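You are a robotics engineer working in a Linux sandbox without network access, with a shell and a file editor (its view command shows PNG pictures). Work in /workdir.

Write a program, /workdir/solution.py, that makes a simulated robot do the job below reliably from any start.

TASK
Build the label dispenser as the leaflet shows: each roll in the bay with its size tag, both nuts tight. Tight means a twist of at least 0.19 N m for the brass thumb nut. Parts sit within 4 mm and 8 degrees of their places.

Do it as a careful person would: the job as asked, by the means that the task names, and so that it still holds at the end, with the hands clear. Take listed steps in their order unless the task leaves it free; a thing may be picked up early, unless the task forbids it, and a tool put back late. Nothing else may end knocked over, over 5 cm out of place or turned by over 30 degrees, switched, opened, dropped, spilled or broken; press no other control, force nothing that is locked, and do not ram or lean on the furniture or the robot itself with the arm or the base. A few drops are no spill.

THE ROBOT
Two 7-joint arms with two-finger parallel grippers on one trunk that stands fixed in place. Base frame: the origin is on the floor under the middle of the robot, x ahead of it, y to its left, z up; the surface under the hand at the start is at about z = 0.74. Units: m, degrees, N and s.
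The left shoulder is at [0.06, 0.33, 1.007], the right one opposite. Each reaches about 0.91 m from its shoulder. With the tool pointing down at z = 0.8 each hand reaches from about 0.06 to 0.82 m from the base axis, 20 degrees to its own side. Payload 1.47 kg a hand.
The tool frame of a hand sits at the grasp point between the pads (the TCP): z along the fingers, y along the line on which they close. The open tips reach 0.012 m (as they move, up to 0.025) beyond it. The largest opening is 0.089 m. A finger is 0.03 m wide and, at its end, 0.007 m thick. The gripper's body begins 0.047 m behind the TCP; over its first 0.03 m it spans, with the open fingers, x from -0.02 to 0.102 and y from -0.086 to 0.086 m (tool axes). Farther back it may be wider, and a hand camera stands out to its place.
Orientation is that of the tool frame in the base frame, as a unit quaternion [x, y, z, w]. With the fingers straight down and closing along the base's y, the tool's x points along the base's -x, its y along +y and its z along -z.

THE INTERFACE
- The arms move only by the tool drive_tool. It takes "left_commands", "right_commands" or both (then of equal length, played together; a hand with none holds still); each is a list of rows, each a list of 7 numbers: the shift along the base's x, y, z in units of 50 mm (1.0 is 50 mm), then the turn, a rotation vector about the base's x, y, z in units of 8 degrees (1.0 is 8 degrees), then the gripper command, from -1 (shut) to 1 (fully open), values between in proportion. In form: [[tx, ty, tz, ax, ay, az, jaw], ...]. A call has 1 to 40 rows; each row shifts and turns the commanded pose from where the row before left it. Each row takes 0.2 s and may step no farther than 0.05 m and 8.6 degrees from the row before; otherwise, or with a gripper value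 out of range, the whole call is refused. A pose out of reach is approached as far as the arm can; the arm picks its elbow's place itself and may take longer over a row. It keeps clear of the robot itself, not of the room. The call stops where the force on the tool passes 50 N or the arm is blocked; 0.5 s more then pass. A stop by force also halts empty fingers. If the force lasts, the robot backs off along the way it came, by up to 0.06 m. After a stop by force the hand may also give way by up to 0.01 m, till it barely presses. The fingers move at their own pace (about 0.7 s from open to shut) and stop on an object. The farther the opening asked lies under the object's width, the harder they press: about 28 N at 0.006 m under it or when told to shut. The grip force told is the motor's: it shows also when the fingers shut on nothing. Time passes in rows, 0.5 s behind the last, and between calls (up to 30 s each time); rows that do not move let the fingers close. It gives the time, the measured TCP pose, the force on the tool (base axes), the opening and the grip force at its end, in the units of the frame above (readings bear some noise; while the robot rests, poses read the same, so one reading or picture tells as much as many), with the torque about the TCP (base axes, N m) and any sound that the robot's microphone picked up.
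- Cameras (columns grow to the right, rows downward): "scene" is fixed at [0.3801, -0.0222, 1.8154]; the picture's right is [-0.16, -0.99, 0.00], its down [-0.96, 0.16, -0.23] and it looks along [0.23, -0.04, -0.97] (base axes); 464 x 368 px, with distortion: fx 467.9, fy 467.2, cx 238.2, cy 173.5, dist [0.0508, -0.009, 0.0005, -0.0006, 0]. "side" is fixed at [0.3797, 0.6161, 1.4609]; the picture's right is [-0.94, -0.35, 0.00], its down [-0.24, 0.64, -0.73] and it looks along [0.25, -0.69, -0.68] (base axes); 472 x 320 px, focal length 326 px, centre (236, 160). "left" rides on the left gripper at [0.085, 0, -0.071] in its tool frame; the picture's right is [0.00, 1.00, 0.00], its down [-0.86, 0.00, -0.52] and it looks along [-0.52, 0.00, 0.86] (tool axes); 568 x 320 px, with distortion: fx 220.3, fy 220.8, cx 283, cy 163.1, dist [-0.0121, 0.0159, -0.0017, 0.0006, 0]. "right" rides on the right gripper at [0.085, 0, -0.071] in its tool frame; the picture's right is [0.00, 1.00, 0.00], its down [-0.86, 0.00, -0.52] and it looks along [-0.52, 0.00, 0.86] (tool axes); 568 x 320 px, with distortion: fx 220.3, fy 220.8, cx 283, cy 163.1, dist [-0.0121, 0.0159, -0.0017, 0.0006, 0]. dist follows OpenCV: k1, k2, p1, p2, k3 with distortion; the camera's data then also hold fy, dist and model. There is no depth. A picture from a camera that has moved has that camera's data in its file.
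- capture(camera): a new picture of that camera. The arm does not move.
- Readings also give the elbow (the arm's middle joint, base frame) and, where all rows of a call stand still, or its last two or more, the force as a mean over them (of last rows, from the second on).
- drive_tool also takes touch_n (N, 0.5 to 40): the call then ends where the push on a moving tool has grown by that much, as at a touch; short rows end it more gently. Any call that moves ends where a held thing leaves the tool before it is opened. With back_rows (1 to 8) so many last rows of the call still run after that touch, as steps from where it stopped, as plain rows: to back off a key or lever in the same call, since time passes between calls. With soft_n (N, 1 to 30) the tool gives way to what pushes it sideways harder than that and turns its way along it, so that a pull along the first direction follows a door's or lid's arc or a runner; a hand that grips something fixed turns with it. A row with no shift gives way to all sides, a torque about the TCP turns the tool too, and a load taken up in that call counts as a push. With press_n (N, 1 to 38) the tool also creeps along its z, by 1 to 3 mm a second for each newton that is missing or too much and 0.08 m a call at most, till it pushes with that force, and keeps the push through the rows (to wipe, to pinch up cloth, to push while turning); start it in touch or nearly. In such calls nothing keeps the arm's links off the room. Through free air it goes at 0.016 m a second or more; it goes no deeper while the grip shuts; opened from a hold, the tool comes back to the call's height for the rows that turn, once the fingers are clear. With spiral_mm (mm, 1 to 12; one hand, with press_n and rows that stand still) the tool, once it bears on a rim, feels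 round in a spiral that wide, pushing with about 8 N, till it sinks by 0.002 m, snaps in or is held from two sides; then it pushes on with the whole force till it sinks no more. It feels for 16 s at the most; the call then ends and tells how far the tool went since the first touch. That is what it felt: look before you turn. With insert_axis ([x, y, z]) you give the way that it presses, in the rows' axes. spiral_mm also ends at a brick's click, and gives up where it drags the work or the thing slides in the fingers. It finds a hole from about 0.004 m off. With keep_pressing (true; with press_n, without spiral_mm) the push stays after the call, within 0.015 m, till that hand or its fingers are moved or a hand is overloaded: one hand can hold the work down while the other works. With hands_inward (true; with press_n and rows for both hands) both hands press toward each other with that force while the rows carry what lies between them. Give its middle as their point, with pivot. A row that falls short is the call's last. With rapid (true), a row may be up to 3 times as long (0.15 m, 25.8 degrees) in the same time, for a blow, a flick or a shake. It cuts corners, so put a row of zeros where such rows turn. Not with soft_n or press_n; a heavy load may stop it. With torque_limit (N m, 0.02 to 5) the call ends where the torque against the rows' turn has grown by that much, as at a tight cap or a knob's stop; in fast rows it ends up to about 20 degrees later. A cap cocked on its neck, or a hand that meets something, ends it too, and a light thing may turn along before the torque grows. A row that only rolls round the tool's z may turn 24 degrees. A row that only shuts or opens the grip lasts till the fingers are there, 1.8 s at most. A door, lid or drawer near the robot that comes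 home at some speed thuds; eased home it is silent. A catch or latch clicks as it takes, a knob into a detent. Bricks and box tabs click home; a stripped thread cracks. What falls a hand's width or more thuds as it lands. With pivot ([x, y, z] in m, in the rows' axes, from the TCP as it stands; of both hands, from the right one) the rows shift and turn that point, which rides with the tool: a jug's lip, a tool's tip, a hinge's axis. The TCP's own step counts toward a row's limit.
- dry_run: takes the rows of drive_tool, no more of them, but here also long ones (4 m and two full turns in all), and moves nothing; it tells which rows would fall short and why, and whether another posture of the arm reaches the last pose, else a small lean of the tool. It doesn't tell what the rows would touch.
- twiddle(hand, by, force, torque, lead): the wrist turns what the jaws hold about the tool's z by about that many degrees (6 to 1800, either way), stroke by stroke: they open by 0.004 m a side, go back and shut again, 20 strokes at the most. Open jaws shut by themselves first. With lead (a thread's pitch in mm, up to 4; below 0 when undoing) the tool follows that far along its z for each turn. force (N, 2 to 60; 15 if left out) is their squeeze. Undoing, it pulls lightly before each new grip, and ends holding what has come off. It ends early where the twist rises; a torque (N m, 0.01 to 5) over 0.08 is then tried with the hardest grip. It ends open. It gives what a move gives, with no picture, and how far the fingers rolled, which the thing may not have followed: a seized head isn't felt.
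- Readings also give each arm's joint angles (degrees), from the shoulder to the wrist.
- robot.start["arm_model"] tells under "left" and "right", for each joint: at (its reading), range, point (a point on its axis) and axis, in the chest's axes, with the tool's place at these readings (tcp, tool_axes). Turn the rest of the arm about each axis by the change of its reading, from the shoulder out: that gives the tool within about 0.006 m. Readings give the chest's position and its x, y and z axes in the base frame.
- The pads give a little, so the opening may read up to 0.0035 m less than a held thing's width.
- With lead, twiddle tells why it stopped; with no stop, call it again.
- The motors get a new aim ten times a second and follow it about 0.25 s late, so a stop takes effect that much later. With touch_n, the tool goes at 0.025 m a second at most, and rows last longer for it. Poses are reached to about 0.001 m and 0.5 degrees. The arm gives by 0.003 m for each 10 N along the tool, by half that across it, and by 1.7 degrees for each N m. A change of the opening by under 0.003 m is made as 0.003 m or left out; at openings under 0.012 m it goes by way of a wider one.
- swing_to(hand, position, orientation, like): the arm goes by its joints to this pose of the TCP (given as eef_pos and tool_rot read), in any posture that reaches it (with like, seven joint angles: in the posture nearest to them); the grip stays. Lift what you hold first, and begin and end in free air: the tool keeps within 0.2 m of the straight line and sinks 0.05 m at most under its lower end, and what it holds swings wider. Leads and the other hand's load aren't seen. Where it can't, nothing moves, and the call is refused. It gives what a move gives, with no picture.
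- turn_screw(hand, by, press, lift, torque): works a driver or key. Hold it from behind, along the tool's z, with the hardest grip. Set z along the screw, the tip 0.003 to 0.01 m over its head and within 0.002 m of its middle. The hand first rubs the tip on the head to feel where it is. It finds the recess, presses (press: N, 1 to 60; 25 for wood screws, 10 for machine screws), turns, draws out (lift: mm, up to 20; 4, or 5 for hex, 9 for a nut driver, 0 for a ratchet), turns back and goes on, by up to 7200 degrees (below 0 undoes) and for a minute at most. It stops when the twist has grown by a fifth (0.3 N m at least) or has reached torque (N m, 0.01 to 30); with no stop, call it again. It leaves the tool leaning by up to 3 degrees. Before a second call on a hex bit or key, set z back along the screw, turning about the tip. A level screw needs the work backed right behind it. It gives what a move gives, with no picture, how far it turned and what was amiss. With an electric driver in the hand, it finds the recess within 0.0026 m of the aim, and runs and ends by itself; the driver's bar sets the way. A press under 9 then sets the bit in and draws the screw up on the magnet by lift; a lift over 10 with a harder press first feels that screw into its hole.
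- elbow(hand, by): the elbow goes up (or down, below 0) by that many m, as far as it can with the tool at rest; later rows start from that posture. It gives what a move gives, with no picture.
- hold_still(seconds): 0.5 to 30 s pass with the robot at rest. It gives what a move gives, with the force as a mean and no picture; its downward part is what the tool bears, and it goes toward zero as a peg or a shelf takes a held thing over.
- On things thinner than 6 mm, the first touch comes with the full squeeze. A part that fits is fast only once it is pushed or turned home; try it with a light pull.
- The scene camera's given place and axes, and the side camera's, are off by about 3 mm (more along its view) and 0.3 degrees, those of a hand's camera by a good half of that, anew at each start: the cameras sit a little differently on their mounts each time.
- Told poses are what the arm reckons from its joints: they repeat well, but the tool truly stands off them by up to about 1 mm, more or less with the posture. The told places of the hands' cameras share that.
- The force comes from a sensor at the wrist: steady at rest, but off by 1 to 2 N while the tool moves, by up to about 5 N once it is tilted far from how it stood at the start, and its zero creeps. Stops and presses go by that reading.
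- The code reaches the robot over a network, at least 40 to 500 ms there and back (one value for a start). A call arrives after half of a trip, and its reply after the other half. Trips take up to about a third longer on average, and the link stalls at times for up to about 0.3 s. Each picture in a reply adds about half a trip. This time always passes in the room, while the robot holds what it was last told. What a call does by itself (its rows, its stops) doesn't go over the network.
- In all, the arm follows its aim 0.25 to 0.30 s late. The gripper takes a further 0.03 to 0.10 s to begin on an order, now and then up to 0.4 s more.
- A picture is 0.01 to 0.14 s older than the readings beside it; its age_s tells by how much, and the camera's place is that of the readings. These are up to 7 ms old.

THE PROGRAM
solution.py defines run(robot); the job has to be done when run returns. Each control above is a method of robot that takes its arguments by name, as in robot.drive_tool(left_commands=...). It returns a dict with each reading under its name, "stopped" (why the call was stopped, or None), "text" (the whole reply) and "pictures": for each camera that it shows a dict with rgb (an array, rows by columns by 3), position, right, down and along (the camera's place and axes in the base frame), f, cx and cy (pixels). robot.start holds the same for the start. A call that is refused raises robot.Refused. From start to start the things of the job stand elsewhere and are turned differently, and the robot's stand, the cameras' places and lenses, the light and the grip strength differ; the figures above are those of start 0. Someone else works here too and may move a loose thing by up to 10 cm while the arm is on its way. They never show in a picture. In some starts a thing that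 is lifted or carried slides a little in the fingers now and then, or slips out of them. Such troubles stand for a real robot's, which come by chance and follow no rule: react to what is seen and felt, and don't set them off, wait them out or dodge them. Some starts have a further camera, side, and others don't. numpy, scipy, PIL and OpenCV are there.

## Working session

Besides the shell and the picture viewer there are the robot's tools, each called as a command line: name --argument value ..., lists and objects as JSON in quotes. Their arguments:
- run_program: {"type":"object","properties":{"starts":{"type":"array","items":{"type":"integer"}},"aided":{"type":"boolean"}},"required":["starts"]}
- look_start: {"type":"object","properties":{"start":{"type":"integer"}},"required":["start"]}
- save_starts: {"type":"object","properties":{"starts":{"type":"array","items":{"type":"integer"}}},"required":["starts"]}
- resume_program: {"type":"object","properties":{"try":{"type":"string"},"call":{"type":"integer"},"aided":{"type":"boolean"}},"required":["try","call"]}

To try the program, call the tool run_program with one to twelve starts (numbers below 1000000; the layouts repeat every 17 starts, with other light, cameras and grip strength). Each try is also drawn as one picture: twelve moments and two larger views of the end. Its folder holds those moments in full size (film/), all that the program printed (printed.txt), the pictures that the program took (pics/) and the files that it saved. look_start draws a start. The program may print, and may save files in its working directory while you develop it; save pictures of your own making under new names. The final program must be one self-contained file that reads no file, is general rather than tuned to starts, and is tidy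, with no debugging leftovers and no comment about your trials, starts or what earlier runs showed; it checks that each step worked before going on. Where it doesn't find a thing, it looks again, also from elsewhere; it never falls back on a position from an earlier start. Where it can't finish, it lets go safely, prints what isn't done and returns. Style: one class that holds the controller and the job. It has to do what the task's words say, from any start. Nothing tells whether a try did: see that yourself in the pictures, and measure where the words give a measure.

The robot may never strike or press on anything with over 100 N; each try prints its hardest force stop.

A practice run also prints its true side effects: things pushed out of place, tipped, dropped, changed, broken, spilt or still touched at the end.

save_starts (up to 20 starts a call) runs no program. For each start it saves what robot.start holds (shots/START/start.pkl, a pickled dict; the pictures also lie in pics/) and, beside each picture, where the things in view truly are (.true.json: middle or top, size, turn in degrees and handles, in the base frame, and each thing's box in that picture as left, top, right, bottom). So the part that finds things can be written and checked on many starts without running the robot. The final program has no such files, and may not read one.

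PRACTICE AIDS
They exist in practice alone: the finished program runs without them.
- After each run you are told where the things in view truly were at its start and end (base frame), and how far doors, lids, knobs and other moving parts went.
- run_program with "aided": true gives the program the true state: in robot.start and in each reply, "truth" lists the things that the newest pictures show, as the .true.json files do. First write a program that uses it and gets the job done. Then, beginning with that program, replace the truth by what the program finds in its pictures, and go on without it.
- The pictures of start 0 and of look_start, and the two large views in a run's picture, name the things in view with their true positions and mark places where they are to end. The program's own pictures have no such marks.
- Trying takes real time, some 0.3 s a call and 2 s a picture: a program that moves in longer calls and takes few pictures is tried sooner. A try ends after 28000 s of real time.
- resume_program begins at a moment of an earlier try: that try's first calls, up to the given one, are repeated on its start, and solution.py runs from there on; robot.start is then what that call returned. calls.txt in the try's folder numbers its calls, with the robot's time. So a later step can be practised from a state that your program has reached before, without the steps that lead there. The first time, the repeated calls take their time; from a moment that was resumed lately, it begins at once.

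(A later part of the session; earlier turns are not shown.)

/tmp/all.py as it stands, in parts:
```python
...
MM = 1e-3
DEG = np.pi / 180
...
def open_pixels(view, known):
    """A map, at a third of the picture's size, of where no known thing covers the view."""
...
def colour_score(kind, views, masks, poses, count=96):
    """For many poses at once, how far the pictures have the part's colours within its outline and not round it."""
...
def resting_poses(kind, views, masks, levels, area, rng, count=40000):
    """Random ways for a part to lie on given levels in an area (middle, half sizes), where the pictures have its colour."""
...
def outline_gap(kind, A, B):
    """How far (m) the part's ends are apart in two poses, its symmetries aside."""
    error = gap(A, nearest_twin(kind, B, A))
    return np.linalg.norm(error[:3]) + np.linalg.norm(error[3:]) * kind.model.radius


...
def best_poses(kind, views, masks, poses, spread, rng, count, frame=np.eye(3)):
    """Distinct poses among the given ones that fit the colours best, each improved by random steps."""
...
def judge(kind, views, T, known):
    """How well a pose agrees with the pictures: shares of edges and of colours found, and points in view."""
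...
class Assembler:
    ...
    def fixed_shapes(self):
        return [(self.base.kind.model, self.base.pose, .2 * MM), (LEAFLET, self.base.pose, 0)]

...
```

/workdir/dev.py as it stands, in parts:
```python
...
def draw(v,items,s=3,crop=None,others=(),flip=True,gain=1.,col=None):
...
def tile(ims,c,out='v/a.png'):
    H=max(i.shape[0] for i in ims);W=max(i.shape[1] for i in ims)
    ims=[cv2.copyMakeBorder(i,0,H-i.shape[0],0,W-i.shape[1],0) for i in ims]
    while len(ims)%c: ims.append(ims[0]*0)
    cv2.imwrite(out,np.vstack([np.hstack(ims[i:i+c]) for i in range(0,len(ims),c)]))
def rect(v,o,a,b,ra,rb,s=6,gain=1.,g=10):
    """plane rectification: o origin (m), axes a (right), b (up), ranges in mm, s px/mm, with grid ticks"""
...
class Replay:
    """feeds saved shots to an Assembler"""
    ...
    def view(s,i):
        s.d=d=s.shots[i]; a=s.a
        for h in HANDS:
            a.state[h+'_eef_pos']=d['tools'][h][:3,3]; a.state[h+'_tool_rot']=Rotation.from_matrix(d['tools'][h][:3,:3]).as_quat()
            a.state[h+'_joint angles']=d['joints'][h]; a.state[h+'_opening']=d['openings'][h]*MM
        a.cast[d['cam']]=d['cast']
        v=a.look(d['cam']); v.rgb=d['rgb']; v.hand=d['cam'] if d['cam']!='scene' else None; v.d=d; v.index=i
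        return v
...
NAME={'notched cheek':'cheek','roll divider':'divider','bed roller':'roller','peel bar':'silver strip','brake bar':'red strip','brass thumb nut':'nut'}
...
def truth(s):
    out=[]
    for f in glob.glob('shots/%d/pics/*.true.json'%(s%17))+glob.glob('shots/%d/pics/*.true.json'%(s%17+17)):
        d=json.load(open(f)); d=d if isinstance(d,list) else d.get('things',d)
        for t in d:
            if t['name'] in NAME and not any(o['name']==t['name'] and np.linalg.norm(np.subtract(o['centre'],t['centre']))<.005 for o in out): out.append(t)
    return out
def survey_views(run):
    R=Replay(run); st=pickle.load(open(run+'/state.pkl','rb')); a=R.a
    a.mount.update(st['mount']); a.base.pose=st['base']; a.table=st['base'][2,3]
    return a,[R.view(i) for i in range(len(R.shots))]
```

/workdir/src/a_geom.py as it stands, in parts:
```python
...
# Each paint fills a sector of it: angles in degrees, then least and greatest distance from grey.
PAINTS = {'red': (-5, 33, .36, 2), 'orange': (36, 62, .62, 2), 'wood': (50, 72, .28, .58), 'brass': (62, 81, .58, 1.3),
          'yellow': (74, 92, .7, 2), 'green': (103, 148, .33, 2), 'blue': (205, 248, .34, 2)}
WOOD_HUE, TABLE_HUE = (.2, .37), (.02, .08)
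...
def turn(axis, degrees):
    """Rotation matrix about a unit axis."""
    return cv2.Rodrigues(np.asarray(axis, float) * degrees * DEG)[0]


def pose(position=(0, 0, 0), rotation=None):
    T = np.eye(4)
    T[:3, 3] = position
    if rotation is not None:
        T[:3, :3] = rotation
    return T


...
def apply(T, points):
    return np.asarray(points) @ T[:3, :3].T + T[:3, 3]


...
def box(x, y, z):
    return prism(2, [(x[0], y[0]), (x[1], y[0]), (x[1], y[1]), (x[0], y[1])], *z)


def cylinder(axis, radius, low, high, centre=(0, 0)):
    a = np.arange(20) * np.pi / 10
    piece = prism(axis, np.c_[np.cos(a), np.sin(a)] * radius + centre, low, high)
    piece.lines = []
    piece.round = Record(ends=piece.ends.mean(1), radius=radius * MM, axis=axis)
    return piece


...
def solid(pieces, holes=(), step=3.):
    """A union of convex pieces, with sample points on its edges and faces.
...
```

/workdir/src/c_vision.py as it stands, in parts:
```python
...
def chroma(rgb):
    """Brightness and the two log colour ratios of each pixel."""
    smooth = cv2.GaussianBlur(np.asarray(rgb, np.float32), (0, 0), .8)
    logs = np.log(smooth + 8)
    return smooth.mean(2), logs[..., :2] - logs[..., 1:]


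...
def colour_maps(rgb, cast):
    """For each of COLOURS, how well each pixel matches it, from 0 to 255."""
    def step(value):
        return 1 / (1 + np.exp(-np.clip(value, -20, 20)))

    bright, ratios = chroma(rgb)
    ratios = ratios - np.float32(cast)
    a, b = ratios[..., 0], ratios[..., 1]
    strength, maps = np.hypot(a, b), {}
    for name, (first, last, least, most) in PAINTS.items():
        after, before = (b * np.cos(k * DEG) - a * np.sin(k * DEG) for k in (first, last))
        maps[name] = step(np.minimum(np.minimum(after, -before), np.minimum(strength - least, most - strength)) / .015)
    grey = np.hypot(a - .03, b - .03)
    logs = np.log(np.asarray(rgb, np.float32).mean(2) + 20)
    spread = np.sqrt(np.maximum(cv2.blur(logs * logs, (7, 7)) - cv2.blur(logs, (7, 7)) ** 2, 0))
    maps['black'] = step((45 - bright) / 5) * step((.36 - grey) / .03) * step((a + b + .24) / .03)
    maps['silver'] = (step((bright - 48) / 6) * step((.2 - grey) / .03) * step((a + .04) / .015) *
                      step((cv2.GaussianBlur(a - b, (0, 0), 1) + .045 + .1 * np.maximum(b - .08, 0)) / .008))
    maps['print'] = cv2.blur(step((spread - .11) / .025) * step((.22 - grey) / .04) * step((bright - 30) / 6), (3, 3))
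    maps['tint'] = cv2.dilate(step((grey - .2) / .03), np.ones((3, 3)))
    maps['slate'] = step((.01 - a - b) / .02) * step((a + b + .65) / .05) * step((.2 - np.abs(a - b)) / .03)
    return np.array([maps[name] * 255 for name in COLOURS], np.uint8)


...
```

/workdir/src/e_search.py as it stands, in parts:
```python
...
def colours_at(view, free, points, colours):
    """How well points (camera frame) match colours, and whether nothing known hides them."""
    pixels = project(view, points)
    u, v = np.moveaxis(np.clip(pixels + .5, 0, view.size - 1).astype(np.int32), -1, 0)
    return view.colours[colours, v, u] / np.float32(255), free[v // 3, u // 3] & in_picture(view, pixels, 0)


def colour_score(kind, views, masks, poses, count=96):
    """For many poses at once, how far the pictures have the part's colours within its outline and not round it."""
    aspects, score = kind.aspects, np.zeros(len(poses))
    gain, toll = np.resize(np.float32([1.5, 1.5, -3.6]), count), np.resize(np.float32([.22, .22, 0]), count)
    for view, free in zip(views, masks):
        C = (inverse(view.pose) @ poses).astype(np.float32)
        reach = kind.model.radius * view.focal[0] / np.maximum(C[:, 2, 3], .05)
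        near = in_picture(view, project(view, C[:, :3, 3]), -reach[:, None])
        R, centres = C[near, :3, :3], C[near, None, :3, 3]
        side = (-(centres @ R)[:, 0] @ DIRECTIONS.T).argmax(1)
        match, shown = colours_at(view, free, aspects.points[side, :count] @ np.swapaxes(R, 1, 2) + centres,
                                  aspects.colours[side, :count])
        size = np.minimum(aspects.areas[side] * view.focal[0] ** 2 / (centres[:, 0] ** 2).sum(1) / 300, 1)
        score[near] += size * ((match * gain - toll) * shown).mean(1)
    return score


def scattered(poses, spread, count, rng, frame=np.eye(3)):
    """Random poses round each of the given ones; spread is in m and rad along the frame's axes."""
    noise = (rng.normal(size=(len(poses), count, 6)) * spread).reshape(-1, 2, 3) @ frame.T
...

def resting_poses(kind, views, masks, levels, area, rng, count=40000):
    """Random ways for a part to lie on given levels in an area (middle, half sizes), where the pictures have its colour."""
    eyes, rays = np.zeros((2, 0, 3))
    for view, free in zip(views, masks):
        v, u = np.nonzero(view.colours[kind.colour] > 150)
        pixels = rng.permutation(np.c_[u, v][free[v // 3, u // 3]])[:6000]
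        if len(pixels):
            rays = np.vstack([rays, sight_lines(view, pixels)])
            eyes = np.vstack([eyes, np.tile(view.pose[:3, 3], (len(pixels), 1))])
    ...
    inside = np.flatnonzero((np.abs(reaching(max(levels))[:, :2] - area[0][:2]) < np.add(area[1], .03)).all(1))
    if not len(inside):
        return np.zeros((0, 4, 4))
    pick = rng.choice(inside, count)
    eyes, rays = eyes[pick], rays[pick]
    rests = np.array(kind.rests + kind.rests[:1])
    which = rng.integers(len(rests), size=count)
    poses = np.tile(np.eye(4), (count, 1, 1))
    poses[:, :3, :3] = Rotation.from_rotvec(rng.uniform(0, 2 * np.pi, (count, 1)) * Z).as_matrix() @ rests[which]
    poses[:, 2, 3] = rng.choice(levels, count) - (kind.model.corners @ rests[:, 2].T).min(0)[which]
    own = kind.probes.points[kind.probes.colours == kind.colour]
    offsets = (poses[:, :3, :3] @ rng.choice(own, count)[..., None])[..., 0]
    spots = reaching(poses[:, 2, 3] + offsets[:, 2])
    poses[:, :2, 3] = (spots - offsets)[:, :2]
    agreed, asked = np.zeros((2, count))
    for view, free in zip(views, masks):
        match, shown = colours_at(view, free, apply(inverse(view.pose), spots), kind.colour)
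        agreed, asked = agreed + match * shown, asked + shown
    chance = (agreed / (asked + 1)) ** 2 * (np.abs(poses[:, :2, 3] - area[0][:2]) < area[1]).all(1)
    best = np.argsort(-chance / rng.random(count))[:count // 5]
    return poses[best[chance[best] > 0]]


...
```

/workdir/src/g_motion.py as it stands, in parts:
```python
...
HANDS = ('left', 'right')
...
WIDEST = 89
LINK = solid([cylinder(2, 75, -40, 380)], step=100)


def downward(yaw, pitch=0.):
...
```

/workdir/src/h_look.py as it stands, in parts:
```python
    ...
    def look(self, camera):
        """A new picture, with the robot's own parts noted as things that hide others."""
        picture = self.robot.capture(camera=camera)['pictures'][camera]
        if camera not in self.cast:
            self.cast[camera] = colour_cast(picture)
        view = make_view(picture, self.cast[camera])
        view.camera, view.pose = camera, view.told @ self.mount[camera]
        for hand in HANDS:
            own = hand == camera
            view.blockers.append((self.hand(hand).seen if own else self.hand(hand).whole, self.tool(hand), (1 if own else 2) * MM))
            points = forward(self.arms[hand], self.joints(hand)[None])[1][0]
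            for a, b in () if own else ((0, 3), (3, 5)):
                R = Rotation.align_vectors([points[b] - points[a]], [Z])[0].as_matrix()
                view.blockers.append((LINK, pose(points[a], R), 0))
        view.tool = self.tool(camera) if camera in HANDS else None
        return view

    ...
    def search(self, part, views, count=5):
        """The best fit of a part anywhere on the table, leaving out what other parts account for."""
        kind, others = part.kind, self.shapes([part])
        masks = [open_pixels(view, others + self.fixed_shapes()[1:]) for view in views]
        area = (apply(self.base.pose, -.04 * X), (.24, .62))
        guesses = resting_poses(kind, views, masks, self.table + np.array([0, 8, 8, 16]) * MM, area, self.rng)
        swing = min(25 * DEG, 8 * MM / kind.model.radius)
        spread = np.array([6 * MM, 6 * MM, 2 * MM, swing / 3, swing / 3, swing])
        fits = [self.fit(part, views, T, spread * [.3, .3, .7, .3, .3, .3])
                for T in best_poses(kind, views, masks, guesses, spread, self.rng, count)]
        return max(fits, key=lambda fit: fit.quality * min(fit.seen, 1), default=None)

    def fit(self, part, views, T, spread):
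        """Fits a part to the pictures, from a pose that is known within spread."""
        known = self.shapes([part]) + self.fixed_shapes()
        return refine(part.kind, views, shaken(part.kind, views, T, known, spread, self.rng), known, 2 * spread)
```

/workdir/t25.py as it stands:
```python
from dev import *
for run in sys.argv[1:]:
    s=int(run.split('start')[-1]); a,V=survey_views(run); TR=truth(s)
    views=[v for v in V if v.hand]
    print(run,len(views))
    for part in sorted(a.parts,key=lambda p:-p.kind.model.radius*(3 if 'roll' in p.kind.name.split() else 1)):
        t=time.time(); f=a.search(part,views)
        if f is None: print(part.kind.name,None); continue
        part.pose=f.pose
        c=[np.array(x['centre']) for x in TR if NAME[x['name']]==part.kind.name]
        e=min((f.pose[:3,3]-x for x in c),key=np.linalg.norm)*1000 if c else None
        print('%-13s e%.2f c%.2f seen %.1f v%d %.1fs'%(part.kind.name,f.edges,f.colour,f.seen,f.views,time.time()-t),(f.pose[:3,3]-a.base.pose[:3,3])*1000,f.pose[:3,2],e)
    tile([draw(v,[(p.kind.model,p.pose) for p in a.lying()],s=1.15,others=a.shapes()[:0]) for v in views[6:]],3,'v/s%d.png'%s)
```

View /workdir/v/a.png

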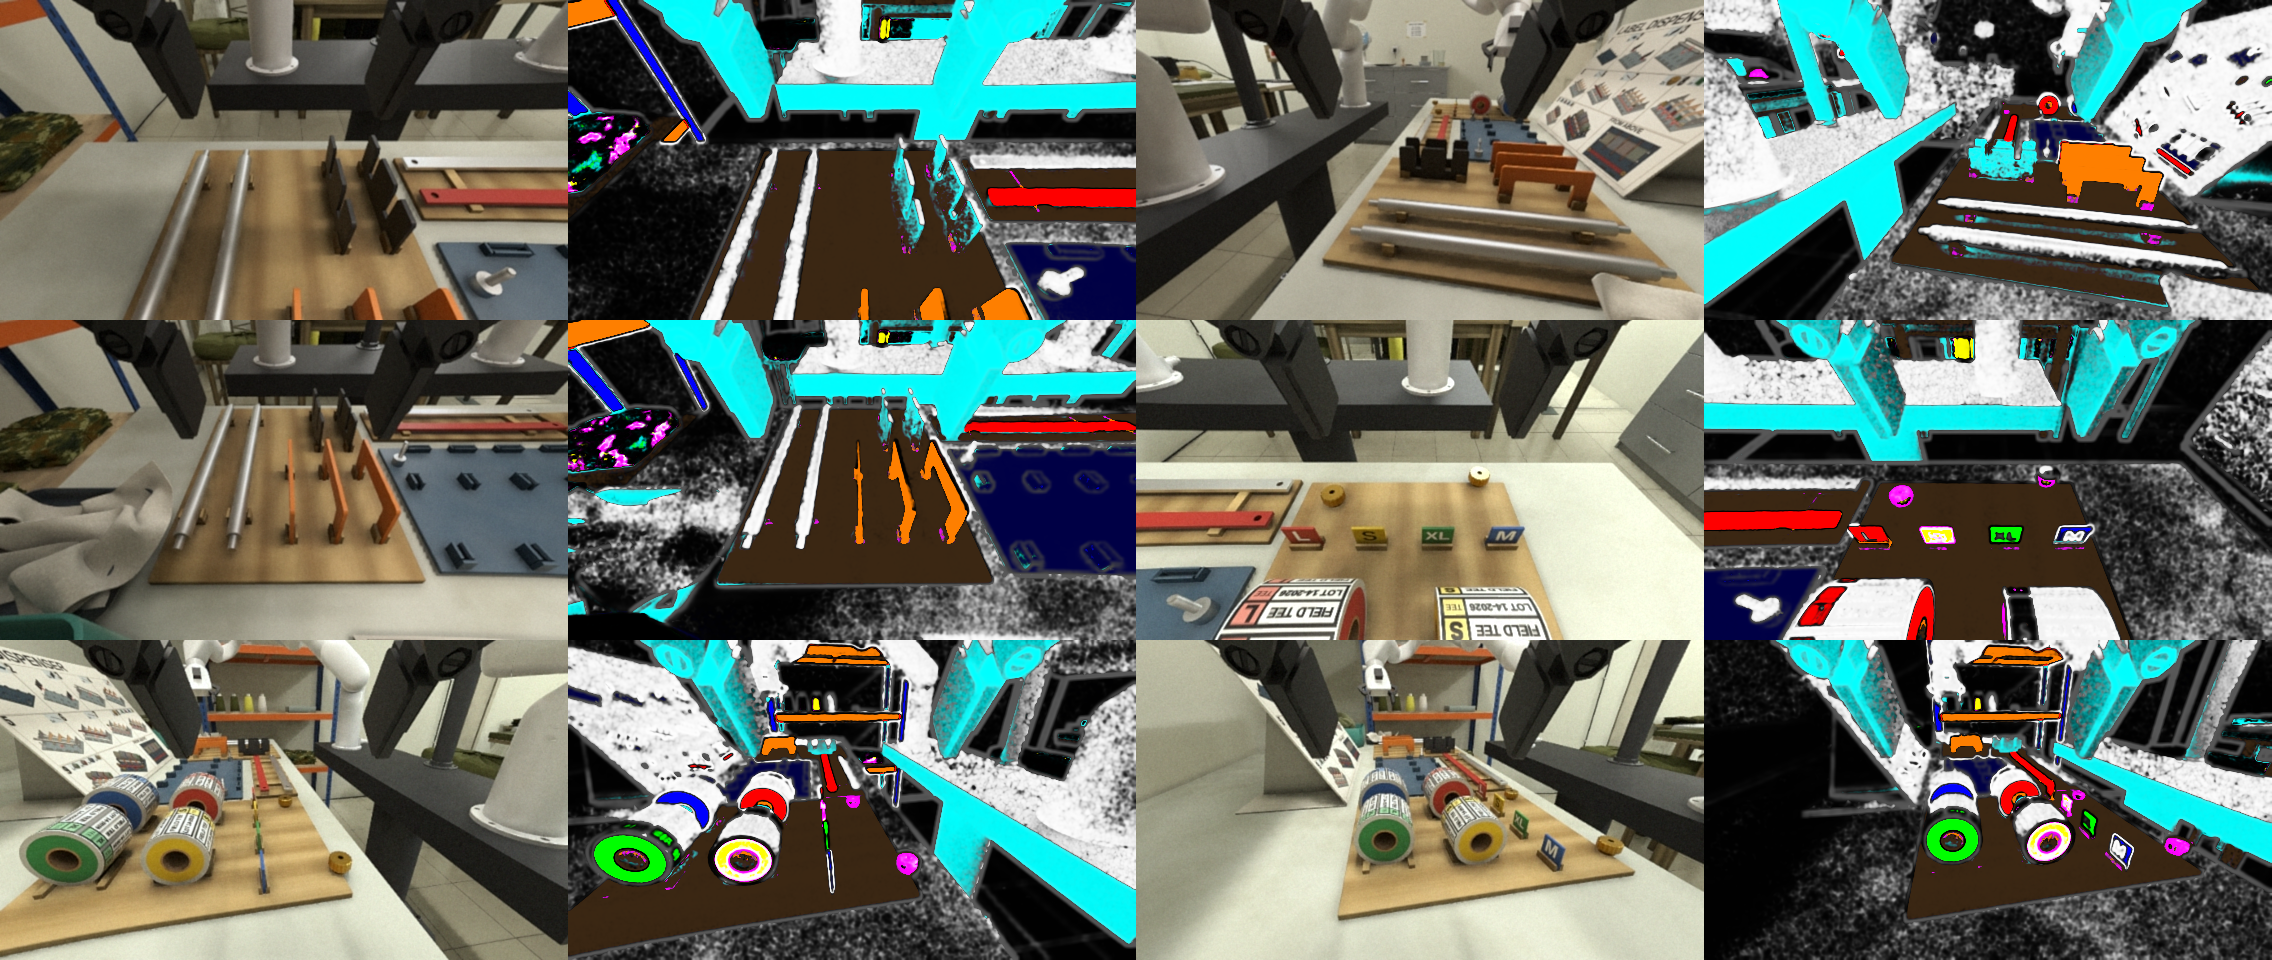

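```bash
cd /workdir && export OMP_NUM_THREADS=1 OPENBLAS_NUM_THREADS=1 && cat >> dev.py <<'E'
def tpose(t):
    n=NAME[t['name']]; y=t['yaw']
    R=turn(Z,y+90) if n in('cheek','divider') else turn(Z,y+90)@turn(X,90) if 'roll ' in n+' ' else turn(Z,y+90)@turn(X,90) if n=='roller' else turn(Z,y)
    return n,pose(t['centre'],R)
E
cat > t28.py <<'E'
from dev import *
run=sys.argv[1]; s=int(run.split('start')[-1]); a,V=survey_views(run); TR=[tpose(t) for t in truth(s)]
views=[v for v in V if v.hand]
for name in sys.argv[2:]:
    part=next(p for p in a.parts if p.kind.name==name); kind=part.kind
    masks=[open_pixels(v,a.fixed_shapes()[1:]) for v in views]
    area = (apply(a.base.pose, -.04 * X), (.24, .62))
    G=resting_poses(kind, views, masks, a.table + np.array([0, 8, 8, 16]) * MM, area, a.rng); sc=colour_score(kind,views,masks,G,36)
    swing = min(25 * DEG, 8 * MM / kind.model.radius); spread = np.array([6 * MM, 6 * MM, 2 * MM, swing / 3, swing / 3, swing])
    Bs=best_poses(kind, views, masks, G, spread, a.rng, 5)
    print(name,len(G),'best',[(np.round((T[:3,3]-a.base.pose[:3,3])*1000).tolist(),round(float(colour_score(kind,views,masks,T[None])[0]),2)) for T in Bs])
    for n,T in TR:
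        if n!=name: continue
        near=np.flatnonzero(np.linalg.norm(G[:,:3,3]-T[:3,3],axis=1)<.02); d=np.array([outline_gap(kind,T,G[i]) for i in near])
        f=judge(kind,views,T,a.fixed_shapes())
        print('   true',np.round((T[:3,3]-a.base.pose[:3,3])*1000),'score %.2f'%colour_score(kind,views,masks,T[None])[0],'e%.2f c%.2f'%(f.edges,f.colour),'near',len(near),(d<.025).sum(),'rank',(sc>sc[near].max()).sum() if len(near) else None, 'per view',np.array([colour_score(kind,[v],[m],T[None])[0] for v,m in zip(views,masks)]))
E
python t28.py runs/013_start15 roller cheek "M tag" "S roll"; python t28.py runs/013_start4 "XL roll" "M tag"
```

```text
roller 8000 best [([-192.0, 8.0, 22.0], 4.76), ([-190.0, 34.0, 23.0], 4.26), ([-190.0, 2.0, 22.0], 4.24), ([-190.0, -23.0, 22.0], 4.23)]
   true [ -40. -345.   24.] score 0.34 e0.49 c0.39 near 13 1 rank 371 per view [ 0.    0.03  0.    0.    0.04 -0.29  0.17  0.18  0.53  0.04  0.    0.    0.    0.    0.   -0.36]
   true [ -40. -395.   24.] score 0.40 e0.56 c0.58 near 17 1 rank 685 per view [ 0.    0.    0.    0.    0.   -0.04  0.2  -0.14  0.3   0.13  0.    0.    0.    0.    0.   -0.06]
cheek 8000 best [([-289.0, 63.0, 5.0], 3.3), ([-286.0, 69.0, 8.0], 3.2), ([-281.0, 80.0, 11.0], 3.01), ([-270.0, -65.0, 17.0], 2.78), ([-113.0, -202.0, 35.0], 2.69)]
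   true [-115. -200.   35.] score 2.18 e0.61 c0.70 near 173 30 rank 0 per view [0.07 0.38 0.06 0.08 0.22 0.12 0.09 0.42 0.16 0.19 0.   0.   0.   0.   0.26 0.13]
   true [-115. -245.   35.] score 1.30 e0.57 c0.73 near 134 17 rank 17 per view [ 0.    0.36  0.    0.    0.23  0.03  0.17  0.21 -0.13  0.2   0.    0.    0.    0.    0.13  0.1 ]
M tag 8000 best [([92.0, 211.0, 32.0], 1.05), ([90.0, 230.0, 12.0], 1.04), ([79.0, 223.0, 20.0], 1.0), ([86.0, 225.0, 17.0], 0.98), ([95.0, 213.0, 34.0], 0.88)]
   true [-115.  391.   24.] score -0.07 e0.73 c0.11 near 25 8 rank 687 per view [ 0.    0.   -0.02  0.    0.    0.    0.    0.    0.    0.    0.1  -0.08  0.   -0.07  0.    0.  ]
S roll 8000 best [([-31.0, 358.0, 42.0], 2.92), ([-30.0, 354.0, 49.0], 2.78), ([-28.0, 353.0, 40.0], 2.73), ([-29.0, 358.0, 34.0], 2.72), ([-25.0, 374.0, 38.0], 2.64)]
   true [-27. 372.  40.] score 2.55 e0.71 c0.42 near 204 21 rank 0 per view [0.   0.   0.33 0.   0.   0.   0.   0.   0.   0.   0.34 0.52 0.68 0.69 0.   0.  ]
XL roll 8000 best [([-179.0, 247.0, 40.0], 3.44), ([24.0, 258.0, 55.0], 3.33), ([25.0, 239.0, 56.0], 3.29), ([36.0, 238.0, 52.0], 3.28), ([23.0, 265.0, 52.0], 3.11)]
   true [ 76. 331.  41.] score 2.19 e0.56 c0.45 near 750 41 rank 63 per view [ 0.12  0.   -0.    0.12  0.    0.    0.    0.    0.    0.01  0.    0.54  0.74  0.65  0.    0.  ]
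M tag 8000 best [([90.0, 212.0, 32.0], 1.22), ([84.0, 227.0, 18.0], 1.17), ([88.0, 225.0, 17.0], 1.09), ([83.0, 228.0, 18.0], 1.08), ([80.0, 224.0, 22.0], 1.02)]
   true [-115.  391.   23.] score -0.15 e0.64 c0.07 near 5 1 rank 1965 per view [ 0.    0.   -0.02  0.    0.    0.    0.   -0.    0.   -0.   -0.02  0.07 -0.15 -0.02  0.    0.  ]
```

```bash
cd /workdir && export OMP_NUM_THREADS=1 OPENBLAS_NUM_THREADS=1 && cat > t29.py <<'E'
from dev import *
ims=[]
for s in (7,14,10):
    R=Replay('runs/013_start%d'%s); v=R.view(0)
    ims.append(rect(v,(0,0,.74),-Y,X,(-800,800),(-150,850),s=.6,g=100))
tile(ims,2)
E
python t29.py
```

```text
(no output)
```

View /workdir/v/a.png

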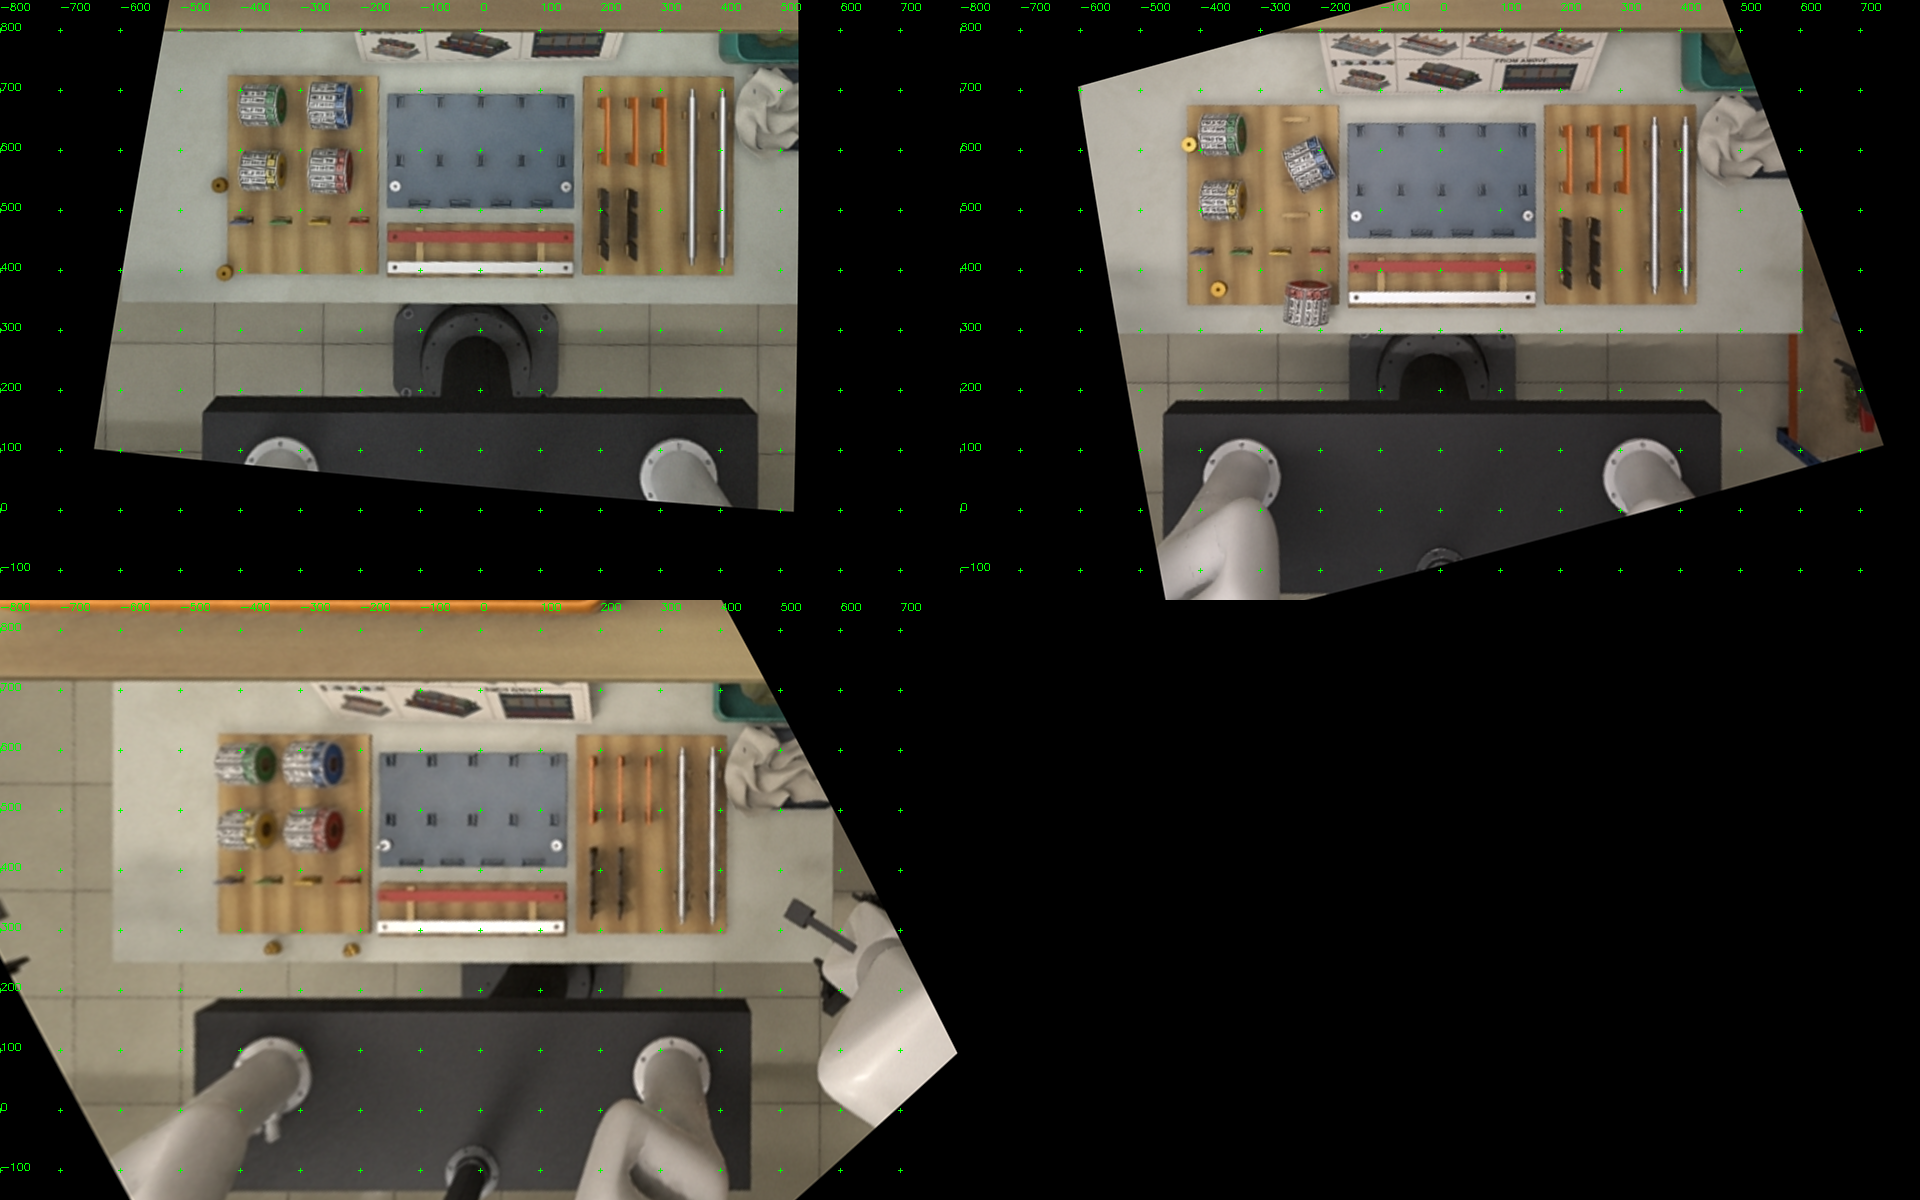

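```bash
cd /workdir && export OMP_NUM_THREADS=1 OPENBLAS_NUM_THREADS=1 && python - <<'E'
s=open('src/a_geom.py').read()
s=s.replace("'wood': (50, 72, .28, .58)","'wood': (50, 70, .28, .58)").replace("'blue': (205, 248, .34, 2)","'blue': (200, 252, .29, 2)").replace("'green': (103, 148, .33, 2)","'green': (100, 148, .3, 2)").replace("'red': (-5, 33, .36, 2), 'orange': (36, 62, .62, 2)","'red': (-5, 33, .36, 2), 'orange': (34, 62, .6, 2)")
open('src/a_geom.py','w').write(s)
s=open('src/c_vision.py').read()
s=s.replace("(0, 0), .8)\n    logs","(0, 0), .7)\n    logs")
s=s.replace("maps['tint'] = cv2.dilate(step((grey - .2) / .03), np.ones((3, 3)))","maps['tint'] = cv2.dilate(step((grey - .2) / .03) * (1 - maps['wood']), np.ones((3, 3)))")
s=s.replace("    return np.array([maps[name] * 255","""    for name in ('red', 'brass', 'yellow', 'green', 'blue'):  # blur eats into small patches
        maps[name] = cv2.dilate(maps[name], cv2.getStructuringElement(cv2.MORPH_CROSS, (3, 3)))
    return np.array([maps[name] * 255""")
open('src/c_vision.py','w').write(s)
s=open('src/e_search.py').read()
s=s.replace('''    aspects, score = kind.aspects, np.zeros(len(poses))
''','''    aspects, (score, agreed, asked) = kind.aspects, np.zeros((3, len(poses)))
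''')
s=s.replace('''        match, shown = colours_at(view, free, aspects.points[side, :count] @ np.swapaxes(R, 1, 2) + centres,
                                  aspects.colours[side, :count])
''','''        colours = aspects.colours[side, :count]
        match, shown = colours_at(view, free, aspects.points[side, :count] @ np.swapaxes(R, 1, 2) + centres, colours)
''')
s=s.replace('''        score[near] += size * ((match * gain - toll) * shown).mean(1)
    return score
''','''        score[near] += size * ((match * gain - toll) * shown).mean(1)
        own = shown & (colours == kind.colour) & (gain > 0)
        agreed[near] += size * (match * own).mean(1)
        asked[near] += size * own.mean(1)
    return np.minimum(score, score * agreed / (asked + .1))
''')
s=s.replace('''    poses[:, :3, :3] = Rotation.from_rotvec(rng.uniform(0, 2 * np.pi, (count, 1)) * Z).as_matrix() @ rests[which]
''','''    yaws = rng.uniform(0, 4, (count, 1))
    yaws[::3] = np.round(yaws[::3])  # things on trays tend to lie square
    poses[:, :3, :3] = Rotation.from_rotvec(yaws * np.pi / 2 * Z).as_matrix() @ rests[which]
''')
s=s.replace('''    chance = (agreed / (asked + 1)) ** 2 * (np.abs(poses[:, :2, 3] - area[0][:2]) < area[1]).all(1)
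''','''    _, cell, crowd = np.unique(np.round(spots[:, :2] / .025) @ [1, 1000], return_inverse=True, return_counts=True)
    chance = (agreed / (asked + 1)) ** 2 / (crowd[cell] + 30) * (np.abs(poses[:, :2, 3] - area[0][:2]) < area[1]).all(1)
''')
s=s.replace("count=40000","count=60000").replace("[:count // 5]","[:count // 6]")
open('src/e_search.py','w').write(s)
s=open('src/g_motion.py').read()
s=s.replace("LINK = solid([cylinder(2, 75, -40, 380)], step=100)","""LINK = solid([cylinder(2, 75, -40, 380)], step=100)
STAND = solid([box((-200, 165), (-465, 465), (650, 745)), box((-100, 50), (-80, 80), (0, 650))] +
              [cylinder(2, 68, 745, 1000, (60, y)) for y in (330, -330)], step=100)""")
open('src/g_motion.py','w').write(s)
s=open('src/h_look.py').read()
s=s.replace('''        for hand in HANDS:
            own = hand == camera''','''        view.blockers.append((STAND, np.eye(4), 0))
        for hand in HANDS:
            own = hand == camera''')
s=s.replace('''        fits = [self.fit(part, views, T, spread * [.3, .3, .7, .3, .3, .3])
                for T in best_poses(kind, views, masks, guesses, spread, self.rng, count)]
''','''        fits = [self.fit(part, views, T, spread * [.3, .3, .7, .3, .3, .3])
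                for T in best_poses(kind, views, masks, guesses, spread, self.rng, count)]
''').replace("area = (apply(self.base.pose, -.04 * X), (.24, .62))","area = (apply(self.base.pose, -.02 * X), (.24, .6))")
open('src/h_look.py','w').write(s)
E
python t25.py runs/013_start15 runs/013_start4 runs/013_start9
```

```text
runs/013_start15 16
silver strip  e0.73 c0.79 seen 6.0 v13 4.1s [-189.88    0.1    18.05] [ 0.03 -0.    1.  ] None
red strip     e0.72 c0.99 seen 6.0 v13 3.9s [-139.78   -0.05   18.2 ] [0.01 0.   1.  ] None
M roll        e0.71 c0.79 seen 4.9 v8 2.3s [ 74.94 240.25  45.91] [-0.01 -1.    0.02] [ 0.32  0.25 -0.24]
roller        e0.58 c0.55 seen 19.4 v6 3.0s [ -52.7  -397.19   32.03] [-1.    0.01  0.01] [-12.32  -2.19   7.89]
roller        e0.51 c0.38 seen 21.2 v10 3.2s [ -45.53 -349.43   28.32] [-1.    0.01  0.03] [-5.15 -4.43  4.17]
L roll        e0.72 c0.92 seen 2.8 v5 1.8s [-190.35  432.68   42.1 ] [ 0.17 -0.96  0.23] [ 0.04 -0.32 -0.05]
XL roll       e0.78 c0.84 seen 2.9 v6 1.9s [ 74.57 349.48  43.01] [-0.01 -1.   -0.03] [-0.05 -0.52  0.86]
S roll        e0.73 c0.63 seen 3.1 v5 2.4s [-27.18 372.1   39.97] [0.22 0.98 0.01] [ 0.2   0.1  -0.18]
cheek         e0.68 c0.71 seen 5.1 v12 3.8s [-114.44 -200.37   35.24] [ 0. -0.  1.] [ 0.94 -0.37  0.09]
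cheek         e0.68 c0.65 seen 4.2 v9 2.3s [-114.47 -245.58   34.73] [0.   0.01 1.  ] [ 0.92 -0.58 -0.42]
divider       e0.75 c0.88 seen 5.3 v9 2.7s [  35.42 -200.08   35.65] [-0.    0.01  1.  ] [ 0.8  -0.08  0.5 ]
divider       e0.73 c0.92 seen 3.6 v9 3.3s [  35.38 -245.22   35.4 ] [-0.  0.  1.] [ 0.76 -0.22  0.25]
divider       e0.79 c0.89 seen 2.6 v7 2.8s [  35.26 -289.81   35.63] [-0.   -0.02  1.  ] [0.65 0.19 0.49]
S tag         e0.77 c0.59 seen 3.3 v6 2.1s [-116.48  263.83   23.83] [ 0.04 -0.01  1.  ] [-1.1   0.83 -0.32]
M tag         e0.42 c0.32 seen 4.0 v10 3.6s [-19.56  65.88   7.88] [0.09 0.18 0.98] [  95.82 -325.12  -16.27]
L tag         e0.72 c0.59 seen 4.2 v9 2.4s [-115.87  200.13   23.5 ] [-0.03  0.01  1.  ] [-0.48  1.13 -0.65]
XL tag        e0.80 c0.52 seen 3.0 v6 2.1s [-116.07  327.57   23.62] [-0.03  0.    1.  ] [-0.69  0.57 -0.53]
nut           e0.82 c0.71 seen 1.7 v4 2.4s [ 40.38 435.26  12.97] [-0.08  1.    0.02] None
nut           e0.63 c0.85 seen 3.9 v7 2.6s [-225.69  337.26   13.29] [0.97 0.07 0.22] None
runs/013_start4 16
silver strip  e0.69 c0.70 seen 8.3 v14 4.2s [-188.62   -0.04   18.22] [ 0.02 -0.    1.  ] None
red strip     e0.72 c0.97 seen 8.1 v14 3.3s [-138.82    0.23   18.53] [-0.01 -0.    1.  ] None
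M roll        e0.61 c0.77 seen 5.9 v10 2.6s [ 74.28 239.49  45.71] [-0.02 -1.    0.02] [-0.58 -0.08  0.3 ]
roller        e0.54 c0.50 seen 23.1 v8 3.2s [ -59.7  -395.58   21.99] [-1. -0. -0.] [ 1.43  2.85 -1.42]
roller        e0.49 c0.36 seen 25.9 v11 3.5s [ -60.14 -344.88   21.25] [1.   0.   0.01] [ 1.    3.55 -2.16]
L roll        e0.63 c0.86 seen 7.0 v12 2.8s [-30.45 239.88  43.82] [ 0.01 -1.    0.01] [-0.31  0.31  0.41]
XL roll       e0.73 c0.88 seen 2.7 v8 2.1s [ 75.84 331.76  42.15] [ 0.05  1.   -0.  ] [-0.02  1.19  0.74]
S roll        e0.78 c0.86 seen 3.2 v7 2.6s [-30.17 349.97  40.04] [ 0.   -1.    0.01] [-0.03  0.4   0.63]
cheek         e0.67 c0.65 seen 5.2 v10 3.7s [-135.26 -246.07   34.12] [ 0.01 -0.01  1.  ] [ 1.88  2.36 -0.29]
cheek         e0.65 c0.57 seen 5.0 v11 3.8s [-135.71 -201.81   33.91] [-0.    0.03  1.  ] [ 1.43  1.62 -0.5 ]
divider       e0.67 c0.90 seen 4.4 v11 2.8s [  14.29 -289.67   35.03] [-0.01 -0.    1.  ] [1.43 2.76 0.62]
divider       e0.57 c0.92 seen 4.9 v11 3.0s [  14.25 -245.49   35.66] [-0.01  0.02  1.  ] [1.39 1.94 1.25]
divider       e0.65 c0.82 seen 6.2 v13 3.8s [  13.45 -201.26   36.11] [-0.02 -0.    1.  ] [0.59 1.17 1.71]
S tag         e0.70 c0.54 seen 4.7 v9 2.3s [-116.99  261.96   20.79] [ 0.1  -0.    0.99] [-1.85 -0.61 -2.62]
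M tag         e0.67 c0.25 seen 3.5 v7 2.5s [-115.89  389.75   23.61] [ 0.02 -0.02  1.  ] [-0.75 -0.82  0.2 ]
L tag         e0.66 c0.52 seen 5.5 v12 3.0s [-115.36  198.32   24.25] [ 0.02 -0.    1.  ] [-0.23 -0.25  0.84]
XL tag        e0.71 c0.49 seen 4.3 v9 2.5s [-116.93  326.56   22.72] [ 0.08 -0.    1.  ] [-1.79 -0.01 -0.69]
nut           e0.73 c0.86 seen 5.4 v11 3.3s [-171.61  209.27   16.23] [-0.06  0.1   0.99] None
nut           e0.77 c0.63 seen 5.4 v9 3.4s [-204.93  383.63   15.75] [-0.02 -0.02  1.  ] None
runs/013_start9 16
silver strip  e0.69 c0.74 seen 6.5 v13 4.0s [-189.69    0.06   17.77] [-0.01  0.    1.  ] None
red strip     e0.70 c0.99 seen 6.9 v15 4.0s [-139.77   -0.2    18.03] [-0.03  0.    1.  ] None
M roll        e0.60 c0.70 seen 5.7 v10 3.3s [ 75.21 238.77  45.84] [-0.02 -1.    0.01] [-0.24 -0.88 -0.16]
roller        e0.56 c0.49 seen 24.5 v10 3.3s [ -40.57 -395.13   23.81] [ 1.    0.   -0.01] [-1.02  0.21 -0.2 ]
roller        e0.41 c0.38 seen 24.3 v10 3.7s [ -81.05 -343.9    24.96] [-1.    0.01  0.01] [-41.5    1.45   0.96]
L roll        e0.68 c0.84 seen 6.3 v10 2.5s [-29.68 237.72  44.56] [-0.01 -1.    0.01] [-0.13 -1.93  0.55]
XL roll       e0.73 c0.82 seen 3.5 v7 2.2s [ 75.69 349.02  42.44] [-0.02 -1.   -0.01] [ 0.24 -0.64  0.43]
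S roll        e0.79 c0.86 seen 3.5 v6 2.1s [-29.29 348.66  40.05] [-0.04 -1.    0.  ] [ 0.26 -1.    0.05]
cheek         e0.70 c0.69 seen 5.7 v11 3.1s [-115.73 -245.38   34.88] [0.   0.02 1.  ] [-1.18 -0.04 -0.12]
cheek         e0.64 c0.67 seen 6.0 v13 3.6s [-115.26 -200.25   37.43] [-0.    0.09  1.  ] [-0.71  0.09  2.42]
divider       e0.64 c0.92 seen 5.6 v11 3.3s [  34.18 -244.99   36.42] [0.   0.01 1.  ] [-1.27  0.36  1.41]
divider       e0.74 c0.83 seen 3.4 v9 3.2s [  34.2  -289.02   36.4 ] [-0.01 -0.03  1.  ] [-1.25  1.33  1.39]
divider       e0.68 c0.84 seen 6.3 v12 3.3s [  34.33 -200.03   36.53] [0.   0.01 1.  ] [-1.12  0.32  1.52]
S tag         e0.73 c0.68 seen 4.2 v8 2.3s [-115.45  261.69   24.85] [ 0.07 -0.    1.  ] [-0.9  -0.96  0.85]
M tag         e0.65 c0.33 seen 2.7 v5 2.5s [-115.91  389.99   24.58] [ 0.16 -0.04  0.99] [-1.36 -0.66  0.57]
L tag         e0.67 c0.64 seen 4.8 v9 2.3s [-115.22  197.95   24.6 ] [ 0.03 -0.05  1.  ] [-0.68 -0.71  0.6 ]
XL tag        e0.67 c0.64 seen 3.1 v6 2.0s [-115.56  325.31   24.17] [ 0.09 -0.    1.  ] [-1.01 -1.34  0.16]
nut           e0.73 c0.84 seen 4.3 v7 2.6s [-197.23  237.33   16.86] [-0.05 -0.04  1.  ] None
nut           e0.70 c0.82 seen 2.5 v4 2.7s [-220.01  414.64   12.39] [-0.99  0.13  0.02] None
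```

```bash
cd /workdir && export OMP_NUM_THREADS=1 OPENBLAS_NUM_THREADS=1 && cat > t30.py <<'E'
from dev import *
ims=[]
for s,ii in ((15,(7,8,9,10)),(4,(8,9))):
    a,V=survey_views('runs/013_start%d'%s); TR=[tpose(t) for t in truth(s)]; k=a.parts[2].kind
    R=[T for n,T in TR if n=='roller']
    for i in ii: ims.append(draw(V[i],[(k.model,T) for T in R[:1]],s=3,crop=((R[0][:3,3]+R[1][:3,3])/2,320,200)))
tile(ims,2)
E
python t30.py
```

```text
(no output)
```

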